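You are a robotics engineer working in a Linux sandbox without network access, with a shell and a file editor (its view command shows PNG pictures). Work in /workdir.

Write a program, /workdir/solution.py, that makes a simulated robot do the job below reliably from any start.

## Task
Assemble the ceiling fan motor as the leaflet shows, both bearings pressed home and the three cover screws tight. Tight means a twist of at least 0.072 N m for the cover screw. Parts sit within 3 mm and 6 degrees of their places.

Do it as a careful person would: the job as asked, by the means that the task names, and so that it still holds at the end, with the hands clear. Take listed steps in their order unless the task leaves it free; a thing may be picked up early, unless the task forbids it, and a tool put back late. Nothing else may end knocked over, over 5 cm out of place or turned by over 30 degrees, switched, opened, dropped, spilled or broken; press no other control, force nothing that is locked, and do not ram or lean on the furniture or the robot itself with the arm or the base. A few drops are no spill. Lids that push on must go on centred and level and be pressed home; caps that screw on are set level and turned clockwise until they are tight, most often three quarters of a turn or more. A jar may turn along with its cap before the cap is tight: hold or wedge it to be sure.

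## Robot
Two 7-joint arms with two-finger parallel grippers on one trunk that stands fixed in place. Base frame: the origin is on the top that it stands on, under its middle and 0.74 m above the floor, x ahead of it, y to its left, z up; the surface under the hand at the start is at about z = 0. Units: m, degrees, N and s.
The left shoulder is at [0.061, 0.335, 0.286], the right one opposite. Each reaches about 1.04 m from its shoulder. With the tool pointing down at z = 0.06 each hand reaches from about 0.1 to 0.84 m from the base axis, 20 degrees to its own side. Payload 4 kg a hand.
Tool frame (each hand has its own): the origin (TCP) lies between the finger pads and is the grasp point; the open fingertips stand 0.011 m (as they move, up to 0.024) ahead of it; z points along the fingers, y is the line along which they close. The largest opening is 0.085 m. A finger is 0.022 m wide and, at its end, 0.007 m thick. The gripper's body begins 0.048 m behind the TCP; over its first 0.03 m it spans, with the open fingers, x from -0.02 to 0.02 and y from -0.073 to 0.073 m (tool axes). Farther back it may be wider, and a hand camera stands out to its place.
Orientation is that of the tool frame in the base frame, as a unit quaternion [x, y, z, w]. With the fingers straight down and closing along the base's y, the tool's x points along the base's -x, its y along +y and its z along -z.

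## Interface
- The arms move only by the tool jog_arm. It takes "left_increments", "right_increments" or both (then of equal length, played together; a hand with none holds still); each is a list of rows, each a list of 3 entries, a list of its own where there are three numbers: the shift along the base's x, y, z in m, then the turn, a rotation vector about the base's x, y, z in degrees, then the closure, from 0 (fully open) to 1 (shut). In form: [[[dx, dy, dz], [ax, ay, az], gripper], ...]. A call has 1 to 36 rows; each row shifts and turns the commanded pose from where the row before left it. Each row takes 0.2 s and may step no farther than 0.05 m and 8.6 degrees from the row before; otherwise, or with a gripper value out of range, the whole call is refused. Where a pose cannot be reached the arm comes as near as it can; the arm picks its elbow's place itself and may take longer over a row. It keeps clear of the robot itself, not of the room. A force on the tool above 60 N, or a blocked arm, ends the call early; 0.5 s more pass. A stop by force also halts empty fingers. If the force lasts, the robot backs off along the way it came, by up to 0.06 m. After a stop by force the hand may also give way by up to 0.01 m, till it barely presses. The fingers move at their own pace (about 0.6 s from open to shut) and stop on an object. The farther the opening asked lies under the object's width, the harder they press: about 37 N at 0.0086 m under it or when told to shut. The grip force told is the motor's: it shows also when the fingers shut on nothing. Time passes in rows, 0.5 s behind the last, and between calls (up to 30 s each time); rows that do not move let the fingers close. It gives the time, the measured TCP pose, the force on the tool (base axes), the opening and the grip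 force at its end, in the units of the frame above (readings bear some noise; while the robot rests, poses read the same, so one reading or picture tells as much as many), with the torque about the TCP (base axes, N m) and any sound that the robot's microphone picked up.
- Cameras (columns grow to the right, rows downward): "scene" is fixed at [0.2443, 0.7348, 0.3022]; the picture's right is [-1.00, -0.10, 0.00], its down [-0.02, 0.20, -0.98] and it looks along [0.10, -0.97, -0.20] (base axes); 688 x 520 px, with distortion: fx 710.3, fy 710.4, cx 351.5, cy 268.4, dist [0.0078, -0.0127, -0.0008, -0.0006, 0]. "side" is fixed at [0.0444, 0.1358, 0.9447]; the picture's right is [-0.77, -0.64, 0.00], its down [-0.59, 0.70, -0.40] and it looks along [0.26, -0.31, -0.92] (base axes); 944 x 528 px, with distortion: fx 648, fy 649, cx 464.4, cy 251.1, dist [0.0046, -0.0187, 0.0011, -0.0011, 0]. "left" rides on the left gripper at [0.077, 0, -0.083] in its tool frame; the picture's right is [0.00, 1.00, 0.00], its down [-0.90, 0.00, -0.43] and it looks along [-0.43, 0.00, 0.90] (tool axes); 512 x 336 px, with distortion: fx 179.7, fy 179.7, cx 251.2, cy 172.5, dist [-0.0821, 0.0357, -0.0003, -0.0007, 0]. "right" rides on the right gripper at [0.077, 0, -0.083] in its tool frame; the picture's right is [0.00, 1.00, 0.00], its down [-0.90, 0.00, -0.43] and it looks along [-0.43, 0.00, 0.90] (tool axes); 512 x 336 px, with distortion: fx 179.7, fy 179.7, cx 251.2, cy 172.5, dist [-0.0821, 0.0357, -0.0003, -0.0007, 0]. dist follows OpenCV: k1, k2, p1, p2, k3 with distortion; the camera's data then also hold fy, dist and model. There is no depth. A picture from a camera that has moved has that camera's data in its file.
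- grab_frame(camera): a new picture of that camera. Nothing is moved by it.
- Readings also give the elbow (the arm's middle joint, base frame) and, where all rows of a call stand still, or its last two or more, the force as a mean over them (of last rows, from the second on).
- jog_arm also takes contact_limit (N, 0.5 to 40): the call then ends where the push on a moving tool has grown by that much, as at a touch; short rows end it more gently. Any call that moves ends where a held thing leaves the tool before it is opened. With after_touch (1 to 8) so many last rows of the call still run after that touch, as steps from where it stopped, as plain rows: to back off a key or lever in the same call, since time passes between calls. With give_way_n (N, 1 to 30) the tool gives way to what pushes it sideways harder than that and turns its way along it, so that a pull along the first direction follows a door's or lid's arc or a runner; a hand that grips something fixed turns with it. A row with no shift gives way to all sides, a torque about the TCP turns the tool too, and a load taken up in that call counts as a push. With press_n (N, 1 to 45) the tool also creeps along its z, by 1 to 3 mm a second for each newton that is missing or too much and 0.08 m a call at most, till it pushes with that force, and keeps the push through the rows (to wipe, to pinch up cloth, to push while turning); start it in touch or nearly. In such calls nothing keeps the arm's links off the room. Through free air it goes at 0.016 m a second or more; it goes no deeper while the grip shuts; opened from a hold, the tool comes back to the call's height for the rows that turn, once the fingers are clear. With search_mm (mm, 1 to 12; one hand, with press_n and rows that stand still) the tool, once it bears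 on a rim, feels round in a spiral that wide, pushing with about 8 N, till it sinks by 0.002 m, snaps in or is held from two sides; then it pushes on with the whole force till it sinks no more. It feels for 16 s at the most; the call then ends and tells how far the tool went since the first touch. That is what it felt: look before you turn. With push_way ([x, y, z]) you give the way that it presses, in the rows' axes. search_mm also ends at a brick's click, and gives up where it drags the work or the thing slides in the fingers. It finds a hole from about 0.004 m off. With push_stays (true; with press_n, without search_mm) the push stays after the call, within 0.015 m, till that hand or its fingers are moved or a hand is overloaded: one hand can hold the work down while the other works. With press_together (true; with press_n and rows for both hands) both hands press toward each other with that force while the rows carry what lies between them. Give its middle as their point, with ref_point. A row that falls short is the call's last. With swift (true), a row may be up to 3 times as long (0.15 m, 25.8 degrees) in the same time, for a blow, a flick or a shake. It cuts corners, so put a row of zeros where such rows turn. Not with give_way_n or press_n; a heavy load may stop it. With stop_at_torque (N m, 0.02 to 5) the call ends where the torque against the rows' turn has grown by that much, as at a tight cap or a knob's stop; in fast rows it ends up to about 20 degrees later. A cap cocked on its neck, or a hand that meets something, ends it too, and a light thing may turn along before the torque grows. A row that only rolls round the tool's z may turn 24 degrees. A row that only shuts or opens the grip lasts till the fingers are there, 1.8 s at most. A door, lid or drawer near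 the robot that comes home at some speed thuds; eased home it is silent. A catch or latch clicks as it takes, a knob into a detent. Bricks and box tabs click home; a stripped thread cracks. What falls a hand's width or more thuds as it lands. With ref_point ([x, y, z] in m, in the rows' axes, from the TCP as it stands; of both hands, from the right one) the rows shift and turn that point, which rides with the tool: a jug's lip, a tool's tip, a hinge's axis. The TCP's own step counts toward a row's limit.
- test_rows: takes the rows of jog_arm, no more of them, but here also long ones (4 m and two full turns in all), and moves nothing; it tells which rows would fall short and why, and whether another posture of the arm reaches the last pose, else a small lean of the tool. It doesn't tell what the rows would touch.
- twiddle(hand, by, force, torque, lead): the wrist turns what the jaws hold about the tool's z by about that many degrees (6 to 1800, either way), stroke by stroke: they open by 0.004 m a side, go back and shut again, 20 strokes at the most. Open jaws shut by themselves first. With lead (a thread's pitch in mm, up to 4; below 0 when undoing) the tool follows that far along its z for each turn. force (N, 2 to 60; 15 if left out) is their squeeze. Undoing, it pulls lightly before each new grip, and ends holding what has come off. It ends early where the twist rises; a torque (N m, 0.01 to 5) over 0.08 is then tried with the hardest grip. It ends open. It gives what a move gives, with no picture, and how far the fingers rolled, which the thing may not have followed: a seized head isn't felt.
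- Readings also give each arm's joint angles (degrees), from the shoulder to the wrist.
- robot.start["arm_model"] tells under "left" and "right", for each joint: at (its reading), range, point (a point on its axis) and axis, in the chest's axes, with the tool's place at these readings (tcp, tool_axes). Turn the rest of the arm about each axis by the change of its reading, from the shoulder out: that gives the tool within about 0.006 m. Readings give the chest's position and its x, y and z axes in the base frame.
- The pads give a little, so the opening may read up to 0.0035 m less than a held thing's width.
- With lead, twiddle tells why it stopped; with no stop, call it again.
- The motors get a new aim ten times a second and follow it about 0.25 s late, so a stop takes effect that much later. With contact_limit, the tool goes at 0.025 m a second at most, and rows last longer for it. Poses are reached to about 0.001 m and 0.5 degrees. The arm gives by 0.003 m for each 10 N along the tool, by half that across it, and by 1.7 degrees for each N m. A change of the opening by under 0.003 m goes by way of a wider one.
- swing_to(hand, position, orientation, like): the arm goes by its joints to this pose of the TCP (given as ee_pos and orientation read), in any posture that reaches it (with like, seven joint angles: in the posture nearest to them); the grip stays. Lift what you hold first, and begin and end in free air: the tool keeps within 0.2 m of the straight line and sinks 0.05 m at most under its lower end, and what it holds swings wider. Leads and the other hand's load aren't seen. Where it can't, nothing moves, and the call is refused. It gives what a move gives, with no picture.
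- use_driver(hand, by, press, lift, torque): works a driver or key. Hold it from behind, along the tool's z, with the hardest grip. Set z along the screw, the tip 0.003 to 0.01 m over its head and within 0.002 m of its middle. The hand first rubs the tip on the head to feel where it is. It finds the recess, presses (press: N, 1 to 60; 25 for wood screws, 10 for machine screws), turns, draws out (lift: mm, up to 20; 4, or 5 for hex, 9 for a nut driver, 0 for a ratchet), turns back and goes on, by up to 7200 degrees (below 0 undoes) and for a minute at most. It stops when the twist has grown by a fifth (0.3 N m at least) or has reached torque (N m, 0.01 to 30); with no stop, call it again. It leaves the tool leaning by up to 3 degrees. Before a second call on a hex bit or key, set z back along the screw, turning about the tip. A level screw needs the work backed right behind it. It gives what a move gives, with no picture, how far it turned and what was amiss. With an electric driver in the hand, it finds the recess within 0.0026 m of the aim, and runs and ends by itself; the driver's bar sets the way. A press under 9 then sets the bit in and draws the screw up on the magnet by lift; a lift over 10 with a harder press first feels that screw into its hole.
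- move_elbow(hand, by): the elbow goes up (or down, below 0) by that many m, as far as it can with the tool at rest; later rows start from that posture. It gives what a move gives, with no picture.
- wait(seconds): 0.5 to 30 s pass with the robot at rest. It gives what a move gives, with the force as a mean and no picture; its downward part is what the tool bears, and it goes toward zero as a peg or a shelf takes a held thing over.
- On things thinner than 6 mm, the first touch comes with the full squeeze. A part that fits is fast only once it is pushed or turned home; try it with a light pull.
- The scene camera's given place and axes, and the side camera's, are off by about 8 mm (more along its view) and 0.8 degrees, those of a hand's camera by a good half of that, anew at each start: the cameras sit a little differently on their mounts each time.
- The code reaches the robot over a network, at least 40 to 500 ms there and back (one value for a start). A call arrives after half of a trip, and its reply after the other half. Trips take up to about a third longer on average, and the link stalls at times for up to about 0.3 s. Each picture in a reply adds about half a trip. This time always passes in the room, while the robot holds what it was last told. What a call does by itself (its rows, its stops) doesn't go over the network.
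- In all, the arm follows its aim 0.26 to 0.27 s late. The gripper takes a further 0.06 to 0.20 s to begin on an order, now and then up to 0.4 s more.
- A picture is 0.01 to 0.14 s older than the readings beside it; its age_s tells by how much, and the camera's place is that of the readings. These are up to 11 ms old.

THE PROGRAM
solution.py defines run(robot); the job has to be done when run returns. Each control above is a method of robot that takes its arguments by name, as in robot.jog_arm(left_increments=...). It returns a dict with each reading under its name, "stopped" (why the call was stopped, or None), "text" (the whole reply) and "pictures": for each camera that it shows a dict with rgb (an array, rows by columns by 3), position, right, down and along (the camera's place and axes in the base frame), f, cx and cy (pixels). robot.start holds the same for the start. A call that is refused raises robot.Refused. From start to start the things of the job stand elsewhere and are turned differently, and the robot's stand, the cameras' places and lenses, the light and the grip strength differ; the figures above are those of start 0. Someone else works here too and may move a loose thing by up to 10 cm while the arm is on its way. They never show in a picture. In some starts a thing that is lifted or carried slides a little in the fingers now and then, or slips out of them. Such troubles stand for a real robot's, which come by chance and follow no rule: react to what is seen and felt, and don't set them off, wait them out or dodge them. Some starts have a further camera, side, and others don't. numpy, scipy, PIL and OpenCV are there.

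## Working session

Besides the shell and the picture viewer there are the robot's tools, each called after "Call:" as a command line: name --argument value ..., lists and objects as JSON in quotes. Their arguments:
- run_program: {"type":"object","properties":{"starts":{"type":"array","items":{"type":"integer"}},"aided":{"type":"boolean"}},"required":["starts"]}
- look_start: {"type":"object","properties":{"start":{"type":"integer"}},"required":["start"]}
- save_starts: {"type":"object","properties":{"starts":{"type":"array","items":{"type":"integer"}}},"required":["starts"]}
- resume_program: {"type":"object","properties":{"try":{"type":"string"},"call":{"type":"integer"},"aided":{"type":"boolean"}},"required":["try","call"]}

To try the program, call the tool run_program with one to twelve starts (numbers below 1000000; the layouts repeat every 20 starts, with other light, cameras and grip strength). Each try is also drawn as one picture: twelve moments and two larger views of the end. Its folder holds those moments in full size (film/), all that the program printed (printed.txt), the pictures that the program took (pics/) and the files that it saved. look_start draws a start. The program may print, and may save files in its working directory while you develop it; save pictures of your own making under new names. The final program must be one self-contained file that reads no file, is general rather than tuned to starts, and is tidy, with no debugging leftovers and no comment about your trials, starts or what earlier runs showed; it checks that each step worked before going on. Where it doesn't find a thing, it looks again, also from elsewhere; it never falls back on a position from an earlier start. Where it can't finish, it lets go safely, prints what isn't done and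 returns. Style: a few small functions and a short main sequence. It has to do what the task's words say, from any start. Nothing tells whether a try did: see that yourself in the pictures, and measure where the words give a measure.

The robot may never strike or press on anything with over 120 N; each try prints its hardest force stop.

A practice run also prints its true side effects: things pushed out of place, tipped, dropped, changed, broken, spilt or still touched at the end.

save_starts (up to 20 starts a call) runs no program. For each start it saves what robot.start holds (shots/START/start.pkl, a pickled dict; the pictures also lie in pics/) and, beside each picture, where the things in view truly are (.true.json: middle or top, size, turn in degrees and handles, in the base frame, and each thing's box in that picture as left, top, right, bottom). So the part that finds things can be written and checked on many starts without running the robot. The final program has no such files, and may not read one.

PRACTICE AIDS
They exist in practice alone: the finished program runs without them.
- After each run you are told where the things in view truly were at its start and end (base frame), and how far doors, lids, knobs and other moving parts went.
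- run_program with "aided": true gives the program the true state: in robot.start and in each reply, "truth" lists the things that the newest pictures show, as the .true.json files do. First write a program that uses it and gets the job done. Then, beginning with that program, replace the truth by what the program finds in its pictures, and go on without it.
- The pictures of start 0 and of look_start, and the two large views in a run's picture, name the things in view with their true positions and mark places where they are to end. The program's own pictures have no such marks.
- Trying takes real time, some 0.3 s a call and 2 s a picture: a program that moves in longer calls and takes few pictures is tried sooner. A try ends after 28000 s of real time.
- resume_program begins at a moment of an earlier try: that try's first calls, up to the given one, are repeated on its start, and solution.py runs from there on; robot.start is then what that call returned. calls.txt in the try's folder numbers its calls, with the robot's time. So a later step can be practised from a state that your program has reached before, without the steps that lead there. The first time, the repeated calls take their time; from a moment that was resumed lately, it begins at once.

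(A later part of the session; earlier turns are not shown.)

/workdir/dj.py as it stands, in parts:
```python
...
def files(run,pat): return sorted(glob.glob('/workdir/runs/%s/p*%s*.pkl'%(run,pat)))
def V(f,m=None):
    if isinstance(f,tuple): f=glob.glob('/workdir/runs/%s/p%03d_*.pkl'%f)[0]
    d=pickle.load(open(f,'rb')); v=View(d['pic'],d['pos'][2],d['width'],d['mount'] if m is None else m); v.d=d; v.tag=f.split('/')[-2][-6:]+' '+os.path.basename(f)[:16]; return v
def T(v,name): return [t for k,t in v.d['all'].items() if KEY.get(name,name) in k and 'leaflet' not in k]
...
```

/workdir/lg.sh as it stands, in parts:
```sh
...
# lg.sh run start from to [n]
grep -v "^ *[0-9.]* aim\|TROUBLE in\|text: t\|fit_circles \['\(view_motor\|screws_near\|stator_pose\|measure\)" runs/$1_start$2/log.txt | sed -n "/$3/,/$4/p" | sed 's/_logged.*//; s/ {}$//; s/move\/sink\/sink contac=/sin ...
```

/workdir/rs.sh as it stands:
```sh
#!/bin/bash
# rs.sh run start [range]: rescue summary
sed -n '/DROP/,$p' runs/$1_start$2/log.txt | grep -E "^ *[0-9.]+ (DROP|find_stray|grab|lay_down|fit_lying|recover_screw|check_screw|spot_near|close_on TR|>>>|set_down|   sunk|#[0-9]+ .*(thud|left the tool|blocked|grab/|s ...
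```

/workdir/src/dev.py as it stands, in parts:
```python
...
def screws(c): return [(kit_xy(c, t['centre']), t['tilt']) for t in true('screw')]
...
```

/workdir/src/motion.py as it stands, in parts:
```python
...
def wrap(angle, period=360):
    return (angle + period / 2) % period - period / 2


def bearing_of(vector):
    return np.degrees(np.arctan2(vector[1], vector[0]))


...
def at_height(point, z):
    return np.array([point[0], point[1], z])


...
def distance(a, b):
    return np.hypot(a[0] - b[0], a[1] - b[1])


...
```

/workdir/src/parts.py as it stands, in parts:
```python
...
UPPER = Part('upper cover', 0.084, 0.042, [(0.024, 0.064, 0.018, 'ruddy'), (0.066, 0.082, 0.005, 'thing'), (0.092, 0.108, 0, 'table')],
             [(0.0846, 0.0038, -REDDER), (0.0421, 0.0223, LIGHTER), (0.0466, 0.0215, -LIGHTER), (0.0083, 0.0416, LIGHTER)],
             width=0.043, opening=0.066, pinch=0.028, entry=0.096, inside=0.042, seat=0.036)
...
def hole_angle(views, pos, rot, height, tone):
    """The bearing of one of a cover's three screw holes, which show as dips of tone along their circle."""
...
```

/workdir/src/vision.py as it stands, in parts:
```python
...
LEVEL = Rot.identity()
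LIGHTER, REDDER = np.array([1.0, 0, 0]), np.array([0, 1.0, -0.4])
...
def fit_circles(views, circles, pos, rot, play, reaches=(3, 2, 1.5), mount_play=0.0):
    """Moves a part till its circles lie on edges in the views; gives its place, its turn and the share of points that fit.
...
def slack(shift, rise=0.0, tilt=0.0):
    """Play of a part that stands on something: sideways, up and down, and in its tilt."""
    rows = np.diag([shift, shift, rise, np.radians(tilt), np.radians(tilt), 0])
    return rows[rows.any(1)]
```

Call:
run_program --starts '[0,2,3,7,8,12,18,26,31,35]' --aided true

```text
start 0: the program ran to its end; ended at 644 s after 430 calls; force stops 0; side effects: none; picture: runs/031_start0/film.png
truly, at the start (base frame, m): rotor ring middle [0.251, -0.306, 0.009], turned 102.0 degrees; wound stator middle [0.43, -0.264, 0.061], turned -81.0 degrees; upper motor cover middle [0.415, 0.145, 0.021], turned -70.0 degrees; grey dust seal middle [0.231, -0.133, 0.005], turned 180.0 degrees; small black bearing middle [0.201, 0.006, 0.005], turned 68.0 degrees; large red bearing middle [0.187, 0.086, 0.006], turned 75.0 degrees; cover screw middle [0.505, -0.035, 0.041], turned -90.0 degrees; cover screw middle [0.505, -0.065, 0.041], turned -90.0 degrees; cover screw middle [0.505, -0.095, 0.041], turned -90.0 degrees; yellow screwdriver middle [0.505, -0.128, 0.083], turned -90.0 degrees; stator block middle [0.43, -0.264, 0.008], turned -81.0 degrees; ceiling fan motor leaflet middle [0.637, -0.08, 0.133], turned -90.0 degrees; lower motor cover middle [0.36, -0.08, 0.018], turned -90.0 degrees; yellow sleeve middle [0.32, 0.31, 0.03], turned -90.0 degrees; black sleeve middle [0.32, 0.35, 0.03], turned -90.0 degrees; shielded bearing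 middle [0.44, 0.4, 0.005], turned -90.0 degrees
truly, at the end (base frame, m): rotor ring middle [0.251, -0.306, 0.009], turned 102.0 degrees; wound stator middle [0.43, -0.264, 0.061], turned -81.0 degrees; upper motor cover middle [0.358, -0.081, 0.057], turned -89.0 degrees; grey dust seal middle [0.231, -0.133, 0.005], turned 180.0 degrees; small black bearing middle [0.201, 0.006, 0.005], turned 68.0 degrees; large red bearing middle [0.187, 0.086, 0.006], turned 75.0 degrees; cover screw middle [0.285, -0.081, 0.043], turned -67.0 degrees; cover screw middle [0.437, -0.216, 0.004], turned -24.0 degrees; cover screw middle [0.505, -0.095, 0.041], turned -90.0 degrees; yellow screwdriver middle [0.505, -0.128, 0.083], turned -90.0 degrees; stator block middle [0.43, -0.264, 0.008], turned -81.0 degrees; ceiling fan motor leaflet middle [0.637, -0.08, 0.133], turned -90.0 degrees; large stator middle [0.36, 0.57, 0.061], turned -90.0 degrees; lower motor cover middle [0.359, -0.08, 0.018], turned -89.0 degrees
0 ok 436.1
1 Trouble the fingers did not get the stray screw
1 Trouble the fingers did not get the stray screw
1 Trouble the fingers did not get the stray screw

start 2: the program ran to its end; ended at 385 s after 259 calls; force stops 0; side effects: none; picture: runs/031_start2/film.png
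truly, at the start (base frame, m): rotor ring middle [0.187, -0.592, 0.009], turned 164.0 degrees; wound stator middle [0.459, -0.609, 0.056], turned -86.0 degrees; upper motor cover middle [0.423, -0.142, 0.021], turned -79.0 degrees; grey dust seal middle [0.151, -0.381, 0.005], turned 120.0 degrees; small black bearing middle [0.288, -0.184, 0.005], turned 179.0 degrees; large red bearing middle [0.208, -0.23, 0.006], turned -36.0 degrees; cover screw middle [0.505, -0.335, 0.041], turned -90.0 degrees; cover screw middle [0.505, -0.365, 0.041], turned -90.0 degrees; cover screw middle [0.505, -0.395, 0.041], turned -90.0 degrees; yellow screwdriver middle [0.505, -0.428, 0.083], turned -90.0 degrees; yellow sleeve middle [0.32, 0.01, 0.03], turned -90.0 degrees; black sleeve middle [0.32, 0.05, 0.03], turned -90.0 degrees; shielded bearing middle [0.44, 0.1, 0.005], turned -90.0 degrees; red sleeve middle [0.32, 0.09, 0.03], turned -90.0 degrees; sleeve rack middle [0.32, 0.07, 0.014], turned -90.0 degrees; lower motor cover middle [0.36, -0.38, 0.018], turned -90.0 degrees
truly, at the end (base frame, m): rotor ring middle [0.187, -0.592, 0.009], turned 164.0 degrees; wound stator middle [0.459, -0.609, 0.056], turned -86.0 degrees; upper motor cover middle [0.361, -0.379, 0.057], turned -90.0 degrees; grey dust seal middle [0.151, -0.381, 0.005], turned 120.0 degrees; small black bearing middle [0.288, -0.184, 0.005], turned 179.0 degrees; large red bearing middle [0.208, -0.23, 0.006], turned -36.0 degrees; cover screw middle [0.137, -0.409, 0.004], turned 43.0 degrees; cover screw middle [0.505, -0.365, 0.041], turned -90.0 degrees; cover screw middle [0.505, -0.395, 0.041], turned -90.0 degrees; yellow screwdriver middle [0.505, -0.428, 0.083], turned -90.0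 degrees; ceiling fan motor leaflet middle [0.637, -0.38, 0.133], turned -90.0 degrees; lower motor cover middle [0.36, -0.38, 0.018], turned -90.0 degrees; stator block middle [0.473, -0.518, 0.008], turned -91.0 degrees
0 Trouble the fingers did not get the stray screw
0 Trouble the fingers did not get the stray screw
0 Trouble the fingers did not get the stray screw

start 3: the program ran to its end; ended at 853 s after 579 calls; force stops 0; side effects: none; picture: runs/031_start3/film.png
truly, at the start (base frame, m): rotor ring middle [0.57, -0.62, 0.009], turned 57.0 degrees; wound stator middle [0.703, -0.347, 0.056], turned -118.0 degrees; upper motor cover middle [0.375, -0.161, 0.021], turned 57.0 degrees; grey dust seal middle [0.591, -0.449, 0.005], turned -77.0 degrees; small black bearing middle [0.345, -0.43, 0.005], turned 101.0 degrees; large red bearing middle [0.439, -0.487, 0.006], turned -173.0 degrees; cover screw middle [0.594, -0.162, 0.041], turned -45.0 degrees; cover screw middle [0.615, -0.184, 0.041], turned -45.0 degrees; cover screw middle [0.636, -0.205, 0.041], turned -45.0 degrees; lower motor cover middle [0.523, -0.297, 0.018], turned -45.0 degrees; ceiling fan motor leaflet middle [0.708, -0.094, 0.133], turned -45.0 degrees; yellow screwdriver middle [0.66, -0.228, 0.083], turned -45.0 degrees; yellow sleeve middle [0.219, -0.049, 0.03], turned -45.0 degrees; black sleeve middle [0.191, -0.021, 0.03], turned -45.0 degrees; shielded bearing middle [0.24, 0.099, 0.005], turned -45.0 degrees; red sleeve middle [0.163, 0.007, 0.03], turned -45.0 degrees
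truly, at the end (base frame, m): rotor ring middle [0.57, -0.62, 0.009], turned 57.0 degrees; wound stator middle [0.703, -0.347, 0.056], turned -118.0 degrees; upper motor cover middle [0.521, -0.296, 0.057], turned 75.0 degrees; grey dust seal middle [0.591, -0.449, 0.005], turned -77.0 degrees; small black bearing middle [0.345, -0.43, 0.005], turned 101.0 degrees; large red bearing middle [0.439, -0.487, 0.006], turned -173.0 degrees; cover screw middle [0.47, -0.349, 0.043], turned -113.0 degrees; cover screw middle [0.594, -0.315, 0.043], turned -44.0 degrees; cover screw middle [0.503, -0.225, 0.043], turned -13.0 degrees; lower motor cover middle [0.522, -0.296, 0.018], turned -45.0 degrees; yellow screwdriver middle [0.659, -0.228, 0.083], turned -45.0 degrees; yellow sleeve middle [0.219, -0.049, 0.03], turned -45.0 degrees; ceiling fan motor leaflet middle [0.708, -0.094, 0.133], turned -45.0 degrees; black sleeve middle [0.191, -0.021, 0.03], turned -45.0 degrees; sleeve rack middle [0.177, -0.007, 0.014], turned -45.0 degrees; stator leaflet middle [0.257, 0.356, 0.133], turned -45.0 degrees
0 ok 383.1
1 ok 615.9
2 ok 852.9

start 7: the program ran to its end; ended at 1031 s after 668 calls; force stops 0; side effects: none; picture: runs/031_start7/film.png
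truly, at the start (base frame, m): rotor ring middle [0.172, -0.599, 0.009], turned -20.0 degrees; wound stator middle [0.437, -0.606, 0.061], turned -104.0 degrees; upper motor cover middle [0.363, -0.123, 0.021], turned -84.0 degrees; grey dust seal middle [0.178, -0.37, 0.005], turned -19.0 degrees; small black bearing middle [0.191, -0.255, 0.005], turned 157.0 degrees; large red bearing middle [0.181, -0.124, 0.006], turned 11.0 degrees; cover screw middle [0.505, -0.335, 0.041], turned -90.0 degrees; cover screw middle [0.505, -0.365, 0.041], turned -90.0 degrees; cover screw middle [0.505, -0.395, 0.041], turned -90.0 degrees; yellow screwdriver middle [0.505, -0.428, 0.083], turned -90.0 degrees; stator block middle [0.437, -0.606, 0.008], turned -104.0 degrees; lower motor cover middle [0.36, -0.38, 0.018], turned -90.0 degrees; ceiling fan motor leaflet middle [0.637, -0.38, 0.133], turned -90.0 degrees; yellow sleeve middle [0.32, 0.01, 0.03], turned -90.0 degrees; black sleeve middle [0.32, 0.05, 0.03], turned -90.0 degrees; red sleeve middle [0.32, 0.09, 0.03], turned -90.0 degrees
truly, at the end (base frame, m): rotor ring middle [0.172, -0.599, 0.009], turned -20.0 degrees; wound stator middle [0.437, -0.606, 0.061], turned -104.0 degrees; upper motor cover middle [0.361, -0.38, 0.057], turned -90.0 degrees; grey dust seal middle [0.178, -0.37, 0.005], turned -19.0 degrees; small black bearing middle [0.191, -0.255, 0.005], turned 157.0 degrees; large red bearing middle [0.181, -0.124, 0.006], turned 11.0 degrees; cover screw middle [0.286, -0.381, 0.043], turned -108.0 degrees; cover screw middle [0.398, -0.444, 0.043], turned -128.0 degrees; cover screw middle [0.399, -0.315, 0.044], turned 136.0 degrees; lower motor cover middle [0.36, -0.38, 0.018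], turned -89.0 degrees; yellow screwdriver middle [0.503, -0.432, 0.083], turned -90.0 degrees; ceiling fan motor leaflet middle [0.637, -0.38, 0.133], turned -90.0 degrees; stator block middle [0.437, -0.606, 0.008], turned -104.0 degrees; yellow sleeve middle [0.32, 0.01, 0.03], turned -90.0 degrees; black sleeve middle [0.32, 0.05, 0.03], turned -90.0 degrees; sleeve rack middle [0.32, 0.07, 0.014], turned -90.0 degrees
0 ok 519.4
1 ok 766.4
2 ok 1030.9

start 8: the program ran to its end; ended at 983 s after 631 calls; force stops 0; side effects: none; picture: runs/031_start8/film.png
truly, at the start (base frame, m): rotor ring middle [0.163, -0.57, 0.009], turned 28.0 degrees; wound stator middle [0.415, -0.609, 0.056], turned 65.0 degrees; upper motor cover middle [0.411, -0.178, 0.021], turned 81.0 degrees; grey dust seal middle [0.133, -0.398, 0.005], turned 57.0 degrees; small black bearing middle [0.251, -0.238, 0.005], turned -26.0 degrees; large red bearing middle [0.174, -0.312, 0.006], turned 140.0 degrees; cover screw middle [0.505, -0.335, 0.041], turned -90.0 degrees; cover screw middle [0.505, -0.365, 0.041], turned -90.0 degrees; cover screw middle [0.505, -0.395, 0.041], turned -90.0 degrees; yellow screwdriver middle [0.505, -0.428, 0.083], turned -90.0 degrees; stator block middle [0.471, -0.532, 0.008], turned -107.0 degrees; ceiling fan motor leaflet middle [0.637, -0.38, 0.133], turned -90.0 degrees; lower motor cover middle [0.36, -0.38, 0.018], turned -90.0 degrees; yellow sleeve middle [0.32, 0.01, 0.03], turned -90.0 degrees; black sleeve middle [0.32, 0.05, 0.03], turned -90.0 degrees; red sleeve middle [0.32, 0.09, 0.03], turned -90.0 degrees
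truly, at the end (base frame, m): rotor ring middle [0.163, -0.57, 0.009], turned 28.0 degrees; wound stator middle [0.415, -0.609, 0.056], turned 65.0 degrees; upper motor cover middle [0.358, -0.378, 0.057], turned 31.0 degrees; grey dust seal middle [0.133, -0.398, 0.005], turned 57.0 degrees; small black bearing middle [0.251, -0.238, 0.005], turned -26.0 degrees; large red bearing middle [0.174, -0.312, 0.006], turned 140.0 degrees; cover screw middle [0.285, -0.38, 0.043], turned -160.0 degrees; cover screw middle [0.397, -0.446, 0.05], turned -165.0 degrees; cover screw middle [0.506, -0.401, 0.043], turned -2.0 degrees; yellow screwdriver middle [0.505, -0.428, 0.083], turned -90.0 degrees; ceiling fan motor leaflet middle [0.647, -0.376, 0.133], turned -92.0 degrees; lower motor cover middle [0.359, -0.38, 0.018], turned -90.0 degrees; stator block middle [0.471, -0.532, 0.008], turned -107.0 degrees
0 ok 411.6
1 Trouble the fingers did not get the stray screw
1 ok 691.2
2 Trouble no pose of the hand reaches it
2 Trouble the fingers did not get the stray screw
2 Trouble the fingers did not get the stray screw

start 12: the program ran to its end; ended at 1048 s after 671 calls; force stops 0; side effects: none; picture: runs/031_start12/film.png
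truly, at the start (base frame, m): rotor ring middle [0.236, -0.296, 0.009], turned -176.0 degrees; wound stator middle [0.412, -0.309, 0.056], turned 176.0 degrees; upper motor cover middle [0.367, 0.162, 0.021], turned -178.0 degrees; grey dust seal middle [0.139, -0.133, 0.005], turned 1.0 degrees; small black bearing middle [0.187, 0.049, 0.005], turned 10.0 degrees; large red bearing middle [0.121, 0.116, 0.006], turned 130.0 degrees; cover screw middle [0.505, -0.035, 0.041], turned -90.0 degrees; cover screw middle [0.505, -0.065, 0.041], turned -90.0 degrees; cover screw middle [0.505, -0.095, 0.041], turned -90.0 degrees; yellow screwdriver middle [0.505, -0.128, 0.083], turned -90.0 degrees; stator block middle [0.47, -0.272, 0.008], turned -116.0 degrees; ceiling fan motor leaflet middle [0.637, -0.08, 0.133], turned -90.0 degrees; lower motor cover middle [0.36, -0.08, 0.018], turned -90.0 degrees; yellow sleeve middle [0.32, 0.31, 0.03], turned -90.0 degrees; black sleeve middle [0.32, 0.35, 0.03], turned -90.0 degrees; red sleeve middle [0.32, 0.39, 0.03], turned -90.0 degrees
truly, at the end (base frame, m): rotor ring middle [0.236, -0.296, 0.009], turned -176.0 degrees; wound stator middle [0.412, -0.309, 0.056], turned 176.0 degrees; upper motor cover middle [0.36, -0.08, 0.057], turned 149.0 degrees; grey dust seal middle [0.139, -0.133, 0.005], turned 1.0 degrees; small black bearing middle [0.187, 0.049, 0.005], turned 10.0 degrees; large red bearing middle [0.121, 0.116, 0.006], turned 130.0 degrees; cover screw middle [0.286, -0.079, 0.043], turned -162.0 degrees; cover screw middle [0.397, -0.144, 0.043], turned 136.0 degrees; cover screw middle [0.397, -0.016, 0.043], turned 129.0 degrees; lower motor cover middle [0.36, -0.08, 0.018], turned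 -90.0 degrees; yellow screwdriver middle [0.506, -0.127, 0.082], turned -90.0 degrees; stator block middle [0.47, -0.272, 0.008], turned -116.0 degrees; ceiling fan motor leaflet middle [0.637, -0.08, 0.133], turned -90.0 degrees; yellow sleeve middle [0.32, 0.31, 0.03], turned -90.0 degrees; black sleeve middle [0.32, 0.35, 0.03], turned -90.0 degrees; large stator middle [0.36, 0.57, 0.061], turned -90.0 degrees
0 ok 396.3
1 ok 642.5
2 Trouble the fingers did not get the stray screw
2 Trouble the fingers did not get the stray screw
2 ok 1047.2

start 18: the program ran to its end; ended at 936 s after 618 calls; force stops 0; side effects: none; picture: runs/031_start18/film.png
truly, at the start (base frame, m): rotor ring middle [0.284, -0.361, 0.009], turned 135.0 degrees; wound stator middle [0.459, -0.361, 0.061], turned -65.0 degrees; upper motor cover middle [0.407, 0.113, 0.021], turned 100.0 degrees; grey dust seal middle [0.498, -0.235, 0.005], turned -34.0 degrees; small black bearing middle [0.434, -0.255, 0.005], turned -79.0 degrees; large red bearing middle [0.202, 0.173, 0.006], turned -172.0 degrees; cover screw middle [0.505, -0.085, 0.041], turned -90.0 degrees; cover screw middle [0.505, -0.115, 0.041], turned -90.0 degrees; cover screw middle [0.505, -0.145, 0.041], turned -90.0 degrees; yellow screwdriver middle [0.505, -0.178, 0.083], turned -90.0 degrees; stator block middle [0.459, -0.361, 0.008], turned -65.0 degrees; ceiling fan motor leaflet middle [0.637, -0.13, 0.133], turned -90.0 degrees; lower motor cover middle [0.36, -0.13, 0.018], turned -90.0 degrees; yellow sleeve middle [0.32, 0.26, 0.03], turned -90.0 degrees
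truly, at the end (base frame, m): rotor ring middle [0.284, -0.361, 0.009], turned 135.0 degrees; wound stator middle [0.459, -0.361, 0.061], turned -65.0 degrees; upper motor cover middle [0.36, -0.129, 0.057], turned 30.0 degrees; grey dust seal middle [0.498, -0.235, 0.005], turned -34.0 degrees; small black bearing middle [0.434, -0.255, 0.005], turned -79.0 degrees; large red bearing middle [0.202, 0.173, 0.006], turned -172.0 degrees; cover screw middle [0.285, -0.129, 0.043], turned 160.0 degrees; cover screw middle [0.396, -0.193, 0.043], turned -178.0 degrees; cover screw middle [0.397, -0.065, 0.043], turned -98.0 degrees; lower motor cover middle [0.359, -0.129, 0.018], turned -90.0 degrees; yellow screwdriver middle [0.504, -0.178, 0.082], turned -90.0 degrees; ceiling fan motor leaflet middle [0.637, -0.13, 0.133], turned -90.0 degrees; stator block middle [0.459, -0.361, 0.008], turned -65.0 degrees; yellow sleeve middle [0.32, 0.26, 0.03], turned -90.0 degrees; large stator middle [0.36, 0.52, 0.061], turned -90.0 degrees; black sleeve middle [0.32, 0.3, 0.03], turned -90.0 degrees
0 ok 470.6
1 ok 711.9
2 ok 935.8

start 26: the program ran to its end; ended at 1293 s after 707 calls; force stops 0; side effects: none; picture: runs/031_start26/film.png
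truly, at the start (base frame, m): rotor ring middle [0.518, -0.592, 0.009], turned -89.0 degrees; wound stator middle [0.765, -0.431, 0.056], turned 93.0 degrees; upper motor cover middle [0.409, -0.138, 0.021], turned -137.0 degrees; grey dust seal middle [0.375, -0.49, 0.005], turned -91.0 degrees; small black bearing middle [0.212, -0.141, 0.005], turned 47.0 degrees; large red bearing middle [0.276, -0.241, 0.006], turned -9.0 degrees; cover screw middle [0.594, -0.163, 0.041], turned -45.0 degrees; cover screw middle [0.615, -0.184, 0.041], turned -45.0 degrees; cover screw middle [0.636, -0.205, 0.041], turned -45.0 degrees; ceiling fan motor leaflet middle [0.715, -0.098, 0.133], turned -44.0 degrees; yellow screwdriver middle [0.66, -0.228, 0.083], turned -45.0 degrees; yellow sleeve middle [0.219, -0.049, 0.03], turned -45.0 degrees; lower motor cover middle [0.523, -0.297, 0.018], turned -45.0 degrees; black sleeve middle [0.191, -0.021, 0.03], turned -45.0 degrees; shielded bearing middle [0.24, 0.099, 0.005], turned -45.0 degrees; red sleeve middle [0.163, 0.007, 0.03], turned -45.0 degrees
truly, at the end (base frame, m): rotor ring middle [0.518, -0.592, 0.009], turned -89.0 degrees; wound stator middle [0.765, -0.431, 0.056], turned 93.0 degrees; upper motor cover middle [0.523, -0.298, 0.057], turned -165.0 degrees; grey dust seal middle [0.375, -0.49, 0.005], turned -91.0 degrees; small black bearing middle [0.212, -0.141, 0.005], turned 47.0 degrees; large red bearing middle [0.276, -0.241, 0.006], turned -9.0 degrees; cover screw middle [0.47, -0.35, 0.043], turned -148.0 degrees; cover screw middle [0.594, -0.318, 0.043], turned -38.0 degrees; cover screw middle [0.504, -0.226, 0.043], turned -5.0 degrees; lower motor cover middle [0.523, -0.298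, 0.018], turned -45.0 degrees; yellow screwdriver middle [0.659, -0.228, 0.082], turned -45.0 degrees; stator block middle [0.714, -0.366, 0.008], turned -44.0 degrees; ceiling fan motor leaflet middle [0.715, -0.098, 0.133], turned -44.0 degrees; yellow sleeve middle [0.219, -0.049, 0.03], turned -45.0 degrees; stator leaflet middle [0.257, 0.356, 0.133], turned -45.0 degrees; black sleeve middle [0.191, -0.021, 0.03], turned -45.0 degrees
0 ok 451.5
1 ok 777.7
2 Trouble the screw is not to be seen in the block
2 ok 1292.7

start 31: the program ran to its end; ended at 1031 s after 595 calls; force stops 0; side effects: none; picture: runs/031_start31/film.png
truly, at the start (base frame, m): rotor ring middle [0.292, -0.305, 0.009], turned 112.0 degrees; wound stator middle [0.456, -0.262, 0.061], turned -92.0 degrees; upper motor cover middle [0.412, 0.154, 0.021], turned -76.0 degrees; grey dust seal middle [0.113, -0.046, 0.005], turned 50.0 degrees; small black bearing middle [0.226, -0.124, 0.005], turned 115.0 degrees; large red bearing middle [0.222, 0.155, 0.006], turned 47.0 degrees; cover screw middle [0.505, -0.035, 0.041], turned -90.0 degrees; cover screw middle [0.505, -0.065, 0.041], turned -90.0 degrees; cover screw middle [0.505, -0.095, 0.041], turned -90.0 degrees; yellow screwdriver middle [0.505, -0.128, 0.083], turned -90.0 degrees; ceiling fan motor leaflet middle [0.637, -0.08, 0.133], turned -90.0 degrees; lower motor cover middle [0.36, -0.08, 0.018], turned -90.0 degrees; stator block middle [0.456, -0.262, 0.008], turned -92.0 degrees; yellow sleeve middle [0.32, 0.31, 0.03], turned -90.0 degrees; black sleeve middle [0.32, 0.35, 0.03], turned -90.0 degrees; red sleeve middle [0.32, 0.39, 0.03], turned -90.0 degrees
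truly, at the end (base frame, m): rotor ring middle [0.292, -0.305, 0.009], turned 112.0 degrees; wound stator middle [0.456, -0.262, 0.061], turned -92.0 degrees; upper motor cover middle [0.36, -0.082, 0.057], turned -90.0 degrees; grey dust seal middle [0.113, -0.046, 0.005], turned 50.0 degrees; small black bearing middle [0.226, -0.124, 0.005], turned 115.0 degrees; large red bearing middle [0.222, 0.155, 0.006], turned 47.0 degrees; cover screw middle [0.286, -0.082, 0.043], turned 135.0 degrees; cover screw middle [0.397, -0.145, 0.043], turned -96.0 degrees; cover screw middle [0.397, -0.017, 0.043], turned 42.0 degrees; lower motor cover middle [0.36, -0.081, 0.018], turned -90.0 degrees; yellow screwdriver middle [0.505, -0.128, 0.083], turned -90.0 degrees; stator block middle [0.456, -0.262, 0.008], turned -92.0 degrees; ceiling fan motor leaflet middle [0.637, -0.08, 0.133], turned -90.0 degrees; yellow sleeve middle [0.32, 0.31, 0.03], turned -90.0 degrees; large stator middle [0.36, 0.57, 0.061], turned -90.0 degrees; black sleeve middle [0.32, 0.35, 0.03], turned -90.0 degrees
0 ok 440.2
1 ok 792.8
2 ok 1030.3

start 35: the program ran to its end; ended at 1603 s after 1210 calls; force stops 0; side effects: none; picture: runs/031_start35/film.png
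truly, at the start (base frame, m): rotor ring middle [0.235, -0.284, 0.009], turned -172.0 degrees; wound stator middle [0.443, -0.253, 0.056], turned 64.0 degrees; upper motor cover middle [0.424, 0.14, 0.021], turned 80.0 degrees; grey dust seal middle [0.236, -0.144, 0.005], turned -82.0 degrees; small black bearing middle [0.16, -0.044, 0.005], turned -39.0 degrees; large red bearing middle [0.256, 0.087, 0.006], turned -117.0 degrees; cover screw middle [0.505, -0.035, 0.041], turned -90.0 degrees; cover screw middle [0.505, -0.065, 0.041], turned -90.0 degrees; cover screw middle [0.505, -0.095, 0.041], turned -90.0 degrees; yellow screwdriver middle [0.505, -0.128, 0.083], turned -90.0 degrees; ceiling fan motor leaflet middle [0.638, -0.086, 0.133], turned -92.0 degrees; stator block middle [0.467, -0.32, 0.008], turned -92.0 degrees; lower motor cover middle [0.36, -0.08, 0.018], turned -90.0 degrees; yellow sleeve middle [0.32, 0.31, 0.03], turned -90.0 degrees
truly, at the end (base frame, m): rotor ring middle [0.235, -0.284, 0.009], turned -172.0 degrees; wound stator middle [0.443, -0.253, 0.056], turned 64.0 degrees; upper motor cover middle [0.358, -0.082, 0.057], turned 27.0 degrees; grey dust seal middle [0.236, -0.144, 0.005], turned -82.0 degrees; small black bearing middle [0.16, -0.044, 0.005], turned -39.0 degrees; large red bearing middle [0.256, 0.087, 0.006], turned -117.0 degrees; cover screw middle [0.285, -0.079, 0.043], turned -130.0 degrees; cover screw middle [0.391, -0.149, 0.044], turned 166.0 degrees; cover screw middle [0.398, -0.018, 0.043], turned 8.0 degrees; lower motor cover middle [0.359, -0.081, 0.018], turned -92.0 degrees; yellow screwdriver middle [0.502, -0.131, 0.083], turned -90.0 degrees; ceiling fan motor leaflet middle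 [0.638, -0.086, 0.133], turned -92.0 degrees; stator block middle [0.467, -0.32, 0.008], turned -92.0 degrees; yellow sleeve middle [0.32, 0.31, 0.03], turned -90.0 degrees; black sleeve middle [0.32, 0.35, 0.03], turned -90.0 degrees; large stator middle [0.36, 0.57, 0.061], turned -90.0 degrees
0 ok 397.7
1 ok 606.1
2 Trouble the screw does not go in
2 Trouble the screw does not go in
2 ok 1602.7
```

```bash
cd /workdir; F='lay_down\|recover_screw TR\|square_up'; echo == 8; ./rs.sh 031 8 1,200 | grep -v "$F" | sed -n '/0 ok/,$p' | cut -c1-170 | head -50; echo == 35;  ./rs.sh 031 35 1,200 | grep -v "$F\|fit_lying" | sed -n '/0 ok/,$p' | cut -c1-250 | head -50
```

```text
== 8
 411.6 >>> 0 ok 411.6
 426.5 spot_near ['find_screw'] 0.127 [ 0. -3.]
 449.9 DROP [143, 14, 56]
 467.9 find_stray [142, -2, 41] [([-73, 2, 43], 0), ([145, 8, 43], 71), ([144, -16, 41], 0)]
 487.6 grab TROUBLE the fingers did not get the stray screw w 0.0
 505.6 grab TROUBLE the fingers did not get the stray screw w 0.0
 505.6 >>> 1 Trouble the fingers did not get the stray screw
 531.2 find_stray [135, 16, 41] [([-73, 2, 43], 0), ([136, 13, 44], 78), ([145, -15, 41], 16)]
 550.5 grab w 0.0091 roll 48 tilt 0 [(([-0.6, -1.3, 20.8]), 86)]
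 568.6 fit_lying off [ 2.8 -3.6] heading 24 true [(([-0.2, 0.4, 4. ]), 78)]
 586.3 grab w 0.0094 roll -4 tilt 60 [(([-5.7, -0.6, 26.8]), 84)]
~0.0389 ~0.0349  625.4 recover_screw done
 643.2 spot_near ['find_screw'] 0.118 [-0.2 -2.2]
~0.0419 ~0.036  691.2 spot_near ['check_screw'] 0.155 [1. 0.7]
 691.2 check_screw err [-1.3 -0.8 0. ] tilt 0.0/0 [([0.398, -0.445, 0.043], 0)]
 691.2 >>> 1 ok 691.2
 706.6 spot_near ['find_screw'] 0.118 [1. 0.]
 726.0 #486 rest/fingers/release [0.4637, -0.3398, 0.1558] F [0.0, -0.3, -0.2] w 0.0137 {'heard': 'thud'}
 732.4 DROP [102, 33, 118]
 749.8 find_stray [103, 28, 0] [([-72, 1, 43], 0), ([37, -64, 43], 0), ([104, 33, 8], 0)]
 769.9 grab w 0.0091 roll 16 tilt 8 [(([-2.5, -1.6, 17.6]), 11)]
 789.9 fit_lying off [-14. -9.6] heading 40 true [(([-0.3, 1.2, 3. ]), 78)]
 808.0 grab w 0.0088 roll 11 tilt 59 [(([-6.4, 0.1, 26.8]), 80)]
 812.6 >>> 2 Trouble no pose of the hand reaches it
~0.0393  825.0 set_down screw
 857.2 find_stray [36, -65, 42] [([-72, 1, 43], 0), ([37, -64, 43], 0), ([144, -21, 43], 71)]
 877.8 #573 move/grab/grab_anyhow contac=5 [0.3967, -0.4442, 0.0853] F [-0.4, -0.1, 0.4] w 0.0085 row 6: touch {}
 879.6 grab TROUBLE the fingers did not get the stray screw w 0.0085
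 902.1 grab TROUBLE the fingers did not get the stray screw w 0.0001
 902.1 >>> 2 Trouble the fingers did not get the stray screw
 927.4 find_stray [18, -5, 78] [([-74, 2, 43], 0), ([37, -65, 50], 0), ([142, -21, 43], 71)]
 946.4 grab TROUBLE the fingers did not get the stray screw w 0.0002
 971.4 grab TROUBLE the fingers did not get the stray screw w 0.0
 971.4 >>> 2 Trouble the fingers did not get the stray screw
== 35
 397.7 >>> 0 ok 397.7
 413.5 spot_near ['find_screw'] 0.155 [ 0.5 -2. ]
 436.2 DROP [145, 16, 58]
 453.6 find_stray [145, 13, 41] [([-74, 3, 43], 0), ([144, 16, 48], 0), ([145, -16, 41], 0)]
 472.2 grab w 0.0089 roll 14 tilt 0 [(([ 1.9, -0.5, 16.3]), 5)]
 504.1 grab w 0.0087 roll 7 tilt 59 [(([-5.4, 0.6, 26.3]), 78)]
~0.035  536.4 recover_screw done
 553.9 spot_near ['find_screw'] 0.163 [ 2.5 -1.8]
~0.0419 ~0.042 ~0.0362  606.1 spot_near ['check_screw'] 0.155 [-3.5 -0.3]
 606.1 check_screw err [ 1.9 0.5 -1. ] tilt 0.0/0 [([0.392, -0.147, 0.044], 0)]
 606.1 >>> 1 ok 606.1
 621.1 spot_near ['find_screw'] 0.127 [ 2.2 -2. ]
 646.7 DROP [80, 45, 104]
 663.3 find_stray [93, 44, 0] [([-71, 4, 43], 0), ([34, -65, 44], 0), ([90, 47, 8], 127)]
 682.4 grab w 0.0094 roll -7 tilt 8 [(([-5.6, -1.3, 17.6]), 117)]
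 715.0 grab w 0.0087 roll -8 tilt 0 [(([-5.8, 0.4, 20. ]), 80)]
 748.9 grab w 0.0091 roll 50 tilt 0 [(([ 5.2, 0. , 20.3]), 84)]
 778.5 grab w 0.0087 roll 3 tilt 60 [(([-5.2, 0.3, 26.6]), 82)]
~0.0392 ~0.0391 ~0.0392 ~0.0344  827.8 recover_screw done
 845.4 spot_near ['find_screw'] 0.114 [ 2.2 -1.5]
~0.0418 ~0.0419 ~0.0418 ~0.0419 ~0.0419 ~0.0419 ~0.0418 ~0.0418 ~0.0419 ~0.0418 ~0.0419 ~0.0418 ~0.0419 ~0.042  944.0 >>> 2 Trouble the screw does not go in
~0.033  953.7 set_down screw
 979.4 find_stray [146, -16, 41] [([-71, 3, 43], 0), ([34, -65, 44], 0), ([146, -16, 41], 0)]
 996.5 grab w 0.0088 roll 61 tilt 14 [(([ 7.1, 1.2, 27.4]), 3)]
1027.6 grab w 0.0091 roll 10 tilt 0 [(([-3.6, 1.1, 20.5]), 81)]
1062.6 grab w 0.0087 roll 119 tilt 0 [(([ 4.7, 0.7, 21.1]), 80)]
1090.8 grab w 0.0088 roll 6 tilt 0 [(([-5.1, 1.4, 21.2]), 79)]
1125.6 grab w 0.0088 roll 49 tilt 0 [(([-7.7, 0.8, 20.8]), 80)]
1159.6 grab w 0.0089 roll -60 tilt 0 [(([ 7. , -0.3, 19.7]), 80)]
1190.4 grab w 0.0088 roll -1 tilt 59 [(([-6.1, 0.5, 26.5]), 80)]
~0.0348 1221.9 recover_screw done
1240.5 spot_near ['find_screw'] 0.126 [ 2.5 -0.8]
~0.0417 ~0.0418 ~0.0416 ~0.0417 ~0.0417 ~0.0417 ~0.0416 ~0.0418 ~0.0417 ~0.0418 ~0.0415 ~0.0417 ~0.0417 ~0.0417 1345.5 >>> 2 Trouble the screw does not go in
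~0.0399 1354.8 set_down screw
1377.8 find_stray [157, -13, 41] [([-71, 3, 43], 0), ([33, -65, 44], 0), ([152, -14, 43], 73)]
1394.4 grab w 0.0093 roll 32 tilt 14 [(([ 0.6, -3.9, 24.4]), 48)]
1427.2 grab w 0.0094 roll 27 tilt 0 [(([ 4.1, 0.5, 18.8]), 72)]
1454.7 grab w 0.0089 roll 19 tilt 0 [(([ 7. , 0.5, 21.3]), 81)]
1483.9 grab w 0.0088 roll -9 tilt 59 [(([-5.7, 0.3, 27.4]), 87)]
~0.0405 ~0.0399 ~0.0403 ~0.0349 1532.9 recover_screw done
1549.7 spot_near ['find_screw'] 0.117 [ 3. -1.8]
~0.0419 ~0.0418 ~0.0418 ~0.0367 1602.7 spot_near ['check_screw'] 0.144 [ 2.7 -1.3]
1602.7 check_screw err [-3.5 0.5 0. ] tilt 0.0/0 [([0.398, -0.018, 0.043], 0)]
1602.7 >>> 2 ok 1602.7
```

```bash
cd /workdir && grep -h -A1 "spot_near \['check_screw" runs/031_*/log.txt | grep -v "^--" | sed 's/^ *[0-9.]* //; s/array//' | paste - - | sed 's/spot_near ..check_screw.. //; s/check_screw//' | cut -c1-130; F='lay_down\|recover_screw TR\|square_up\|fit_lying\|spot_near'; for s in 12 26; do echo == $s; ./rs.sh 031 $s 1,200 | grep -v "$F" | sed -n '/1 ok/,$p' | cut -c1-170 | head -20; done
```

```text
0.122 [ 1.2 -1.3]	 err [-0.4  1.2  0. ] tilt 0.0/0 [([0.285, -0.081, 0.043], 0)]
0.163 [-0.2  0.8]	 err [ 1.1 -0.9  0. ] tilt 0.0/0 [([0.285, -0.079, 0.043], 0)]
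0.163 [0.  1.3]	 err [-0.3 -0.6  0. ] tilt 0.0/0 [([0.397, -0.144, 0.043], 0)]
0.113 [ 0.7 -0.3]	 err [1.2 0.1 0. ] tilt 0.0/0 [([0.397, -0.016, 0.043], 0)]
0.169 [ 0.5 -0.3]	 err [0.5 0.7 0. ] tilt 0.0/0 [([0.286, -0.13, 0.043], 0)]
0.152 [-1.   1.3]	 err [ 1.1 -1.   0. ] tilt 0.0/0 [([0.397, -0.193, 0.043], 0)]
0.130 [-0.7 -0.5]	 err [1.4 0.5 0. ] tilt 0.0/0 [([0.397, -0.065, 0.043], 0)]
0.155 [0.2 0. ]	 err [-0.1  0.9  0. ] tilt 0.0/0 [([0.47, -0.35, 0.043], 0)]
0.156 [-1.  -0.5]	 err [0.5 0.6 0. ] tilt 0.0/0 [([0.594, -0.318, 0.043], 0)]
0.127 [0.2 0.3]	 err [0.1 0.4 0. ] tilt 0.0/0 [([0.504, -0.226, 0.043], 0)]
0.167 [ 0.2 -0.7]	 err [-0.3  0.2  0. ] tilt 0.0/0 [([0.47, -0.349, 0.043], 0)]
0.164 [ 0.  -0.5]	 err [0.2 0.2 0. ] tilt 0.0/0 [([0.593, -0.317, 0.043], 0)]
0.103 [ 0.  -2.5]	 err [-1.2  0.7  0. ] tilt 0.0/0 [([0.503, -0.225, 0.043], 0)]
0.163 [ 1.5 -1. ]	 err [-1.6  0.3  0. ] tilt 0.0/0 [([0.286, -0.082, 0.043], 0)]
0.143 [2.  2.3]	 err [-1.4 -1.8 -1. ] tilt 0.0/6 [([0.397, -0.145, 0.044], 6)]
0.111 [1. 0.]	 err [-1.2 -0.8  0. ] tilt 0.0/0 [([0.397, -0.017, 0.043], 0)]
0.152 [0.  1.3]	 err [-0.  -2.1  0. ] tilt 0.0/0 [([0.285, -0.079, 0.043], 0)]
0.155 [-3.5 -0.3]	 err [ 1.9  0.5 -1. ] tilt 0.0/0 [([0.392, -0.147, 0.044], 0)]
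0.144 [ 2.7 -1.3]	 err [-3.5  0.5  0. ] tilt 0.0/0 [([0.398, -0.018, 0.043], 0)]
0.129 [ 1.2 -1.2]	 err [0.4 1.4 0. ] tilt 0.0/0 [([0.286, -0.38, 0.043], 0)]
0.151 [-0.2  0.7]	 err [-0.1  0.6  0. ] tilt 0.0/0 [([0.398, -0.444, 0.043], 0)]
0.128 [1.5 0. ]	 err [-0.5  0.7 -1. ] tilt 0.0/0 [([0.399, -0.315, 0.044], 0)]
0.109 [ 1.  -0.7]	 err [-0.5 -0.6  0. ] tilt 0.0/0 [([0.286, -0.38, 0.043], 0)]
0.155 [1.  0.7]	 err [-1.3 -0.8  0. ] tilt 0.0/0 [([0.398, -0.445, 0.043], 0)]
== 12
 642.5 >>> 1 ok 642.5
 684.8 DROP [145, 1, 116]
 703.0 find_stray [155, 0, 41] [([-74, 0, 43], 0), ([36, -64, 43], 0), ([155, 0, 44], 78)]
 717.3 grab TROUBLE the fingers did not get the stray screw w 0.0004
 737.0 grab TROUBLE the fingers did not get the stray screw w 0.0001
 737.0 >>> 2 Trouble the fingers did not get the stray screw
 762.8 find_stray [150, 0, 41] [([-74, 0, 43], 0), ([36, -64, 43], 0), ([149, 0, 44], 78)]
 779.8 grab TROUBLE the fingers did not get the stray screw w 0.0001
 798.6 grab TROUBLE the fingers did not get the stray screw w 0.0
 798.6 >>> 2 Trouble the fingers did not get the stray screw
 823.9 find_stray [148, 1, 41] [([-74, 0, 43], 0), ([36, -64, 43], 0), ([148, 0, 44], 78)]
 845.4 grab w 0.0089 roll -60 tilt 22 [(([-6.6, 1.2, 20.7]), 84)]
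 882.5 grab w 0.0089 roll 7 tilt 0 [(([-6.8, -0.4, 20.8]), 78)]
 920.4 grab w 0.0089 roll 59 tilt 0 [(([ 7.4, -0.7, 21.4]), 78)]
 954.0 grab w 0.0087 roll 0 tilt 60 [(([-6.7, 0.4, 25.7]), 78)]
~0.0346  990.4 recover_screw done
1047.2 check_screw err [1.2 0.1 0. ] tilt 0.0/0 [([0.397, -0.016, 0.043], 0)]
1047.2 >>> 2 ok 1047.2
== 26
 777.7 >>> 1 ok 777.7
 820.3 DROP [145, -1, 116]
 840.2 find_stray [145, -4, 41] [([-73, 3, 43], 0), ([33, -66, 43], 0), ([144, -2, 48], 0)]
 866.4 grab w 0.0088 roll -14 tilt 8 [(([-3.9, 0. , 17.8]), 6)]
 910.8 grab w 0.0086 roll 0 tilt 59 [(([-5.9, 1.7, 26.6]), 78)]
~0.0345  954.0 recover_screw done
 972.8 >>> 2 Trouble the screw is not to be seen in the block
1003.4 find_stray [150, 28, 41] [([-74, 3, 43], 0), ([33, -66, 43], 0), ([150, 26, 43], 78)]
1025.4 grab TROUBLE the fingers did not get the stray screw w 0.0001
1052.4 grab w 0.0096 roll -42 tilt 30 [(([-2.3, 2.5, 25.1]), 85)]
1098.2 grab w 0.0088 roll 152 tilt 0 [(([-4.8, -0. , 20.6]), 78)]
1145.6 grab w 0.0090 roll 64 tilt 0 [(([ 5.4, 0.3, 20.5]), 80)]
1184.3 grab w 0.0089 roll -4 tilt 60 [(([-5.8, 0.7, 26.2]), 81)]
~0.0346 1225.8 recover_screw done
1292.7 check_screw err [0.1 0.4 0. ] tilt 0.0/0 [([0.504, -0.226, 0.043], 0)]
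1292.7 >>> 2 ok 1292.7
```

```bash
cd /workdir && grep -A6 "^ *808.0 grab" runs/031_start8/log.txt | cut -c1-200; awk '$2>807 && $2<815' runs/031_start8/calls.txt; cat > t37.py <<'EOF'
from dj import *
exec(open('/workdir/src/cell.py').read()); exec(open('/workdir/src/job.py').read()); exec(open('/workdir/src/screws.py').read())
for d in sorted(glob.glob('/workdir/runs/031_*')):
    r=os.path.basename(d); fs=files(r,'view_motor_recover'); out=[]
    for a,b in zip(fs[::2],fs[1::2]):
        vs=[V(a),V(b)]; c=vs[0].d['centre']
        pos,_,q=fit_circles(vs,UPPER.circles,at_height(c,UPPER.seat),LEVEL,slack(0.002),(4,3,2,1.5))
        h=hole_angle(vs,pos,LEVEL,0.0045,REDDER)
        up=T(vs[1],'upper cover')[0]
        sc=[wrap(bearing_of(np.array(t['centre'])-up['centre'])-h,120) for t in T(vs[1],'screw') if distance(t['centre'],c)<0.08]
        out.append('%.1f %s'%(wrap(h-up['yaw']-30,120),np.round(sc,1)))
    print(r,out)
EOF
python t37.py
```

```text
 808.0 grab w 0.0088 roll 11 tilt 59 [(array([-6.4,  0.1, 26.8]), 80)]
 812.6 square_up [   1.   45.  -40.  107. -138.  -43.  143.]
 812.6 recover_screw TROUBLE no pose of the hand reaches it w 0.0088
 812.6 >>> 2 Trouble no pose of the hand reaches it
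 821.2 #547 move/sink/sink contac=4 [0.5154, -0.3827, 0.0709] F [-0.1, -0.3, -0.6] T [0.02, 0.05, -0.01] w 0.0088 row 16: touch {}
 825.0    sunk: foot [ 0.5046 -0.3934  0.0393] F [-0.1, -0.3, -0.6] T [0.02, 0.05, -0.01]
 825.0 set_down screw
534 808.0 s jog_arm
535 808.2 s grab_frame
536 812.6 s jog_arm
537 812.7 s test_rows
031_start0 ['0.5 []']
031_start12 ['0.3 []', '0.0 [-0.8]', '-0.6 [ 0.4 -0.4]']
031_start18 ['-0.0 []', '0.3 [-0.3]', '0.2 [ 0.6 -0.8]']
031_start2 []
031_start26 ['0.0 []', '-0.1 [-0.]', '0.3 [ 0.2 -0. ]', '-0.0 [0.5 0.3]']
031_start3 ['0.2 []', '0.2 [0.8]', '-0.9 [ 1.4 -0.4]']
031_start31 ['-0.5 []', '0.4 [0.4]', '1.3 [-0.5 -0.6]']
031_start35 ['-0.2 []', '0.1 [-0.4]', '-0.4 [0.1 0. ]', '-0.4 [0. 0.]', '-0.1 [-0.2 -0.3]']
031_start7 ['0.1 []', '0.0 [-0.]', '-0.4 [ 0.1 -0.6]']
031_start8 ['-0.1 []', '0.4 [-1.1]']
```

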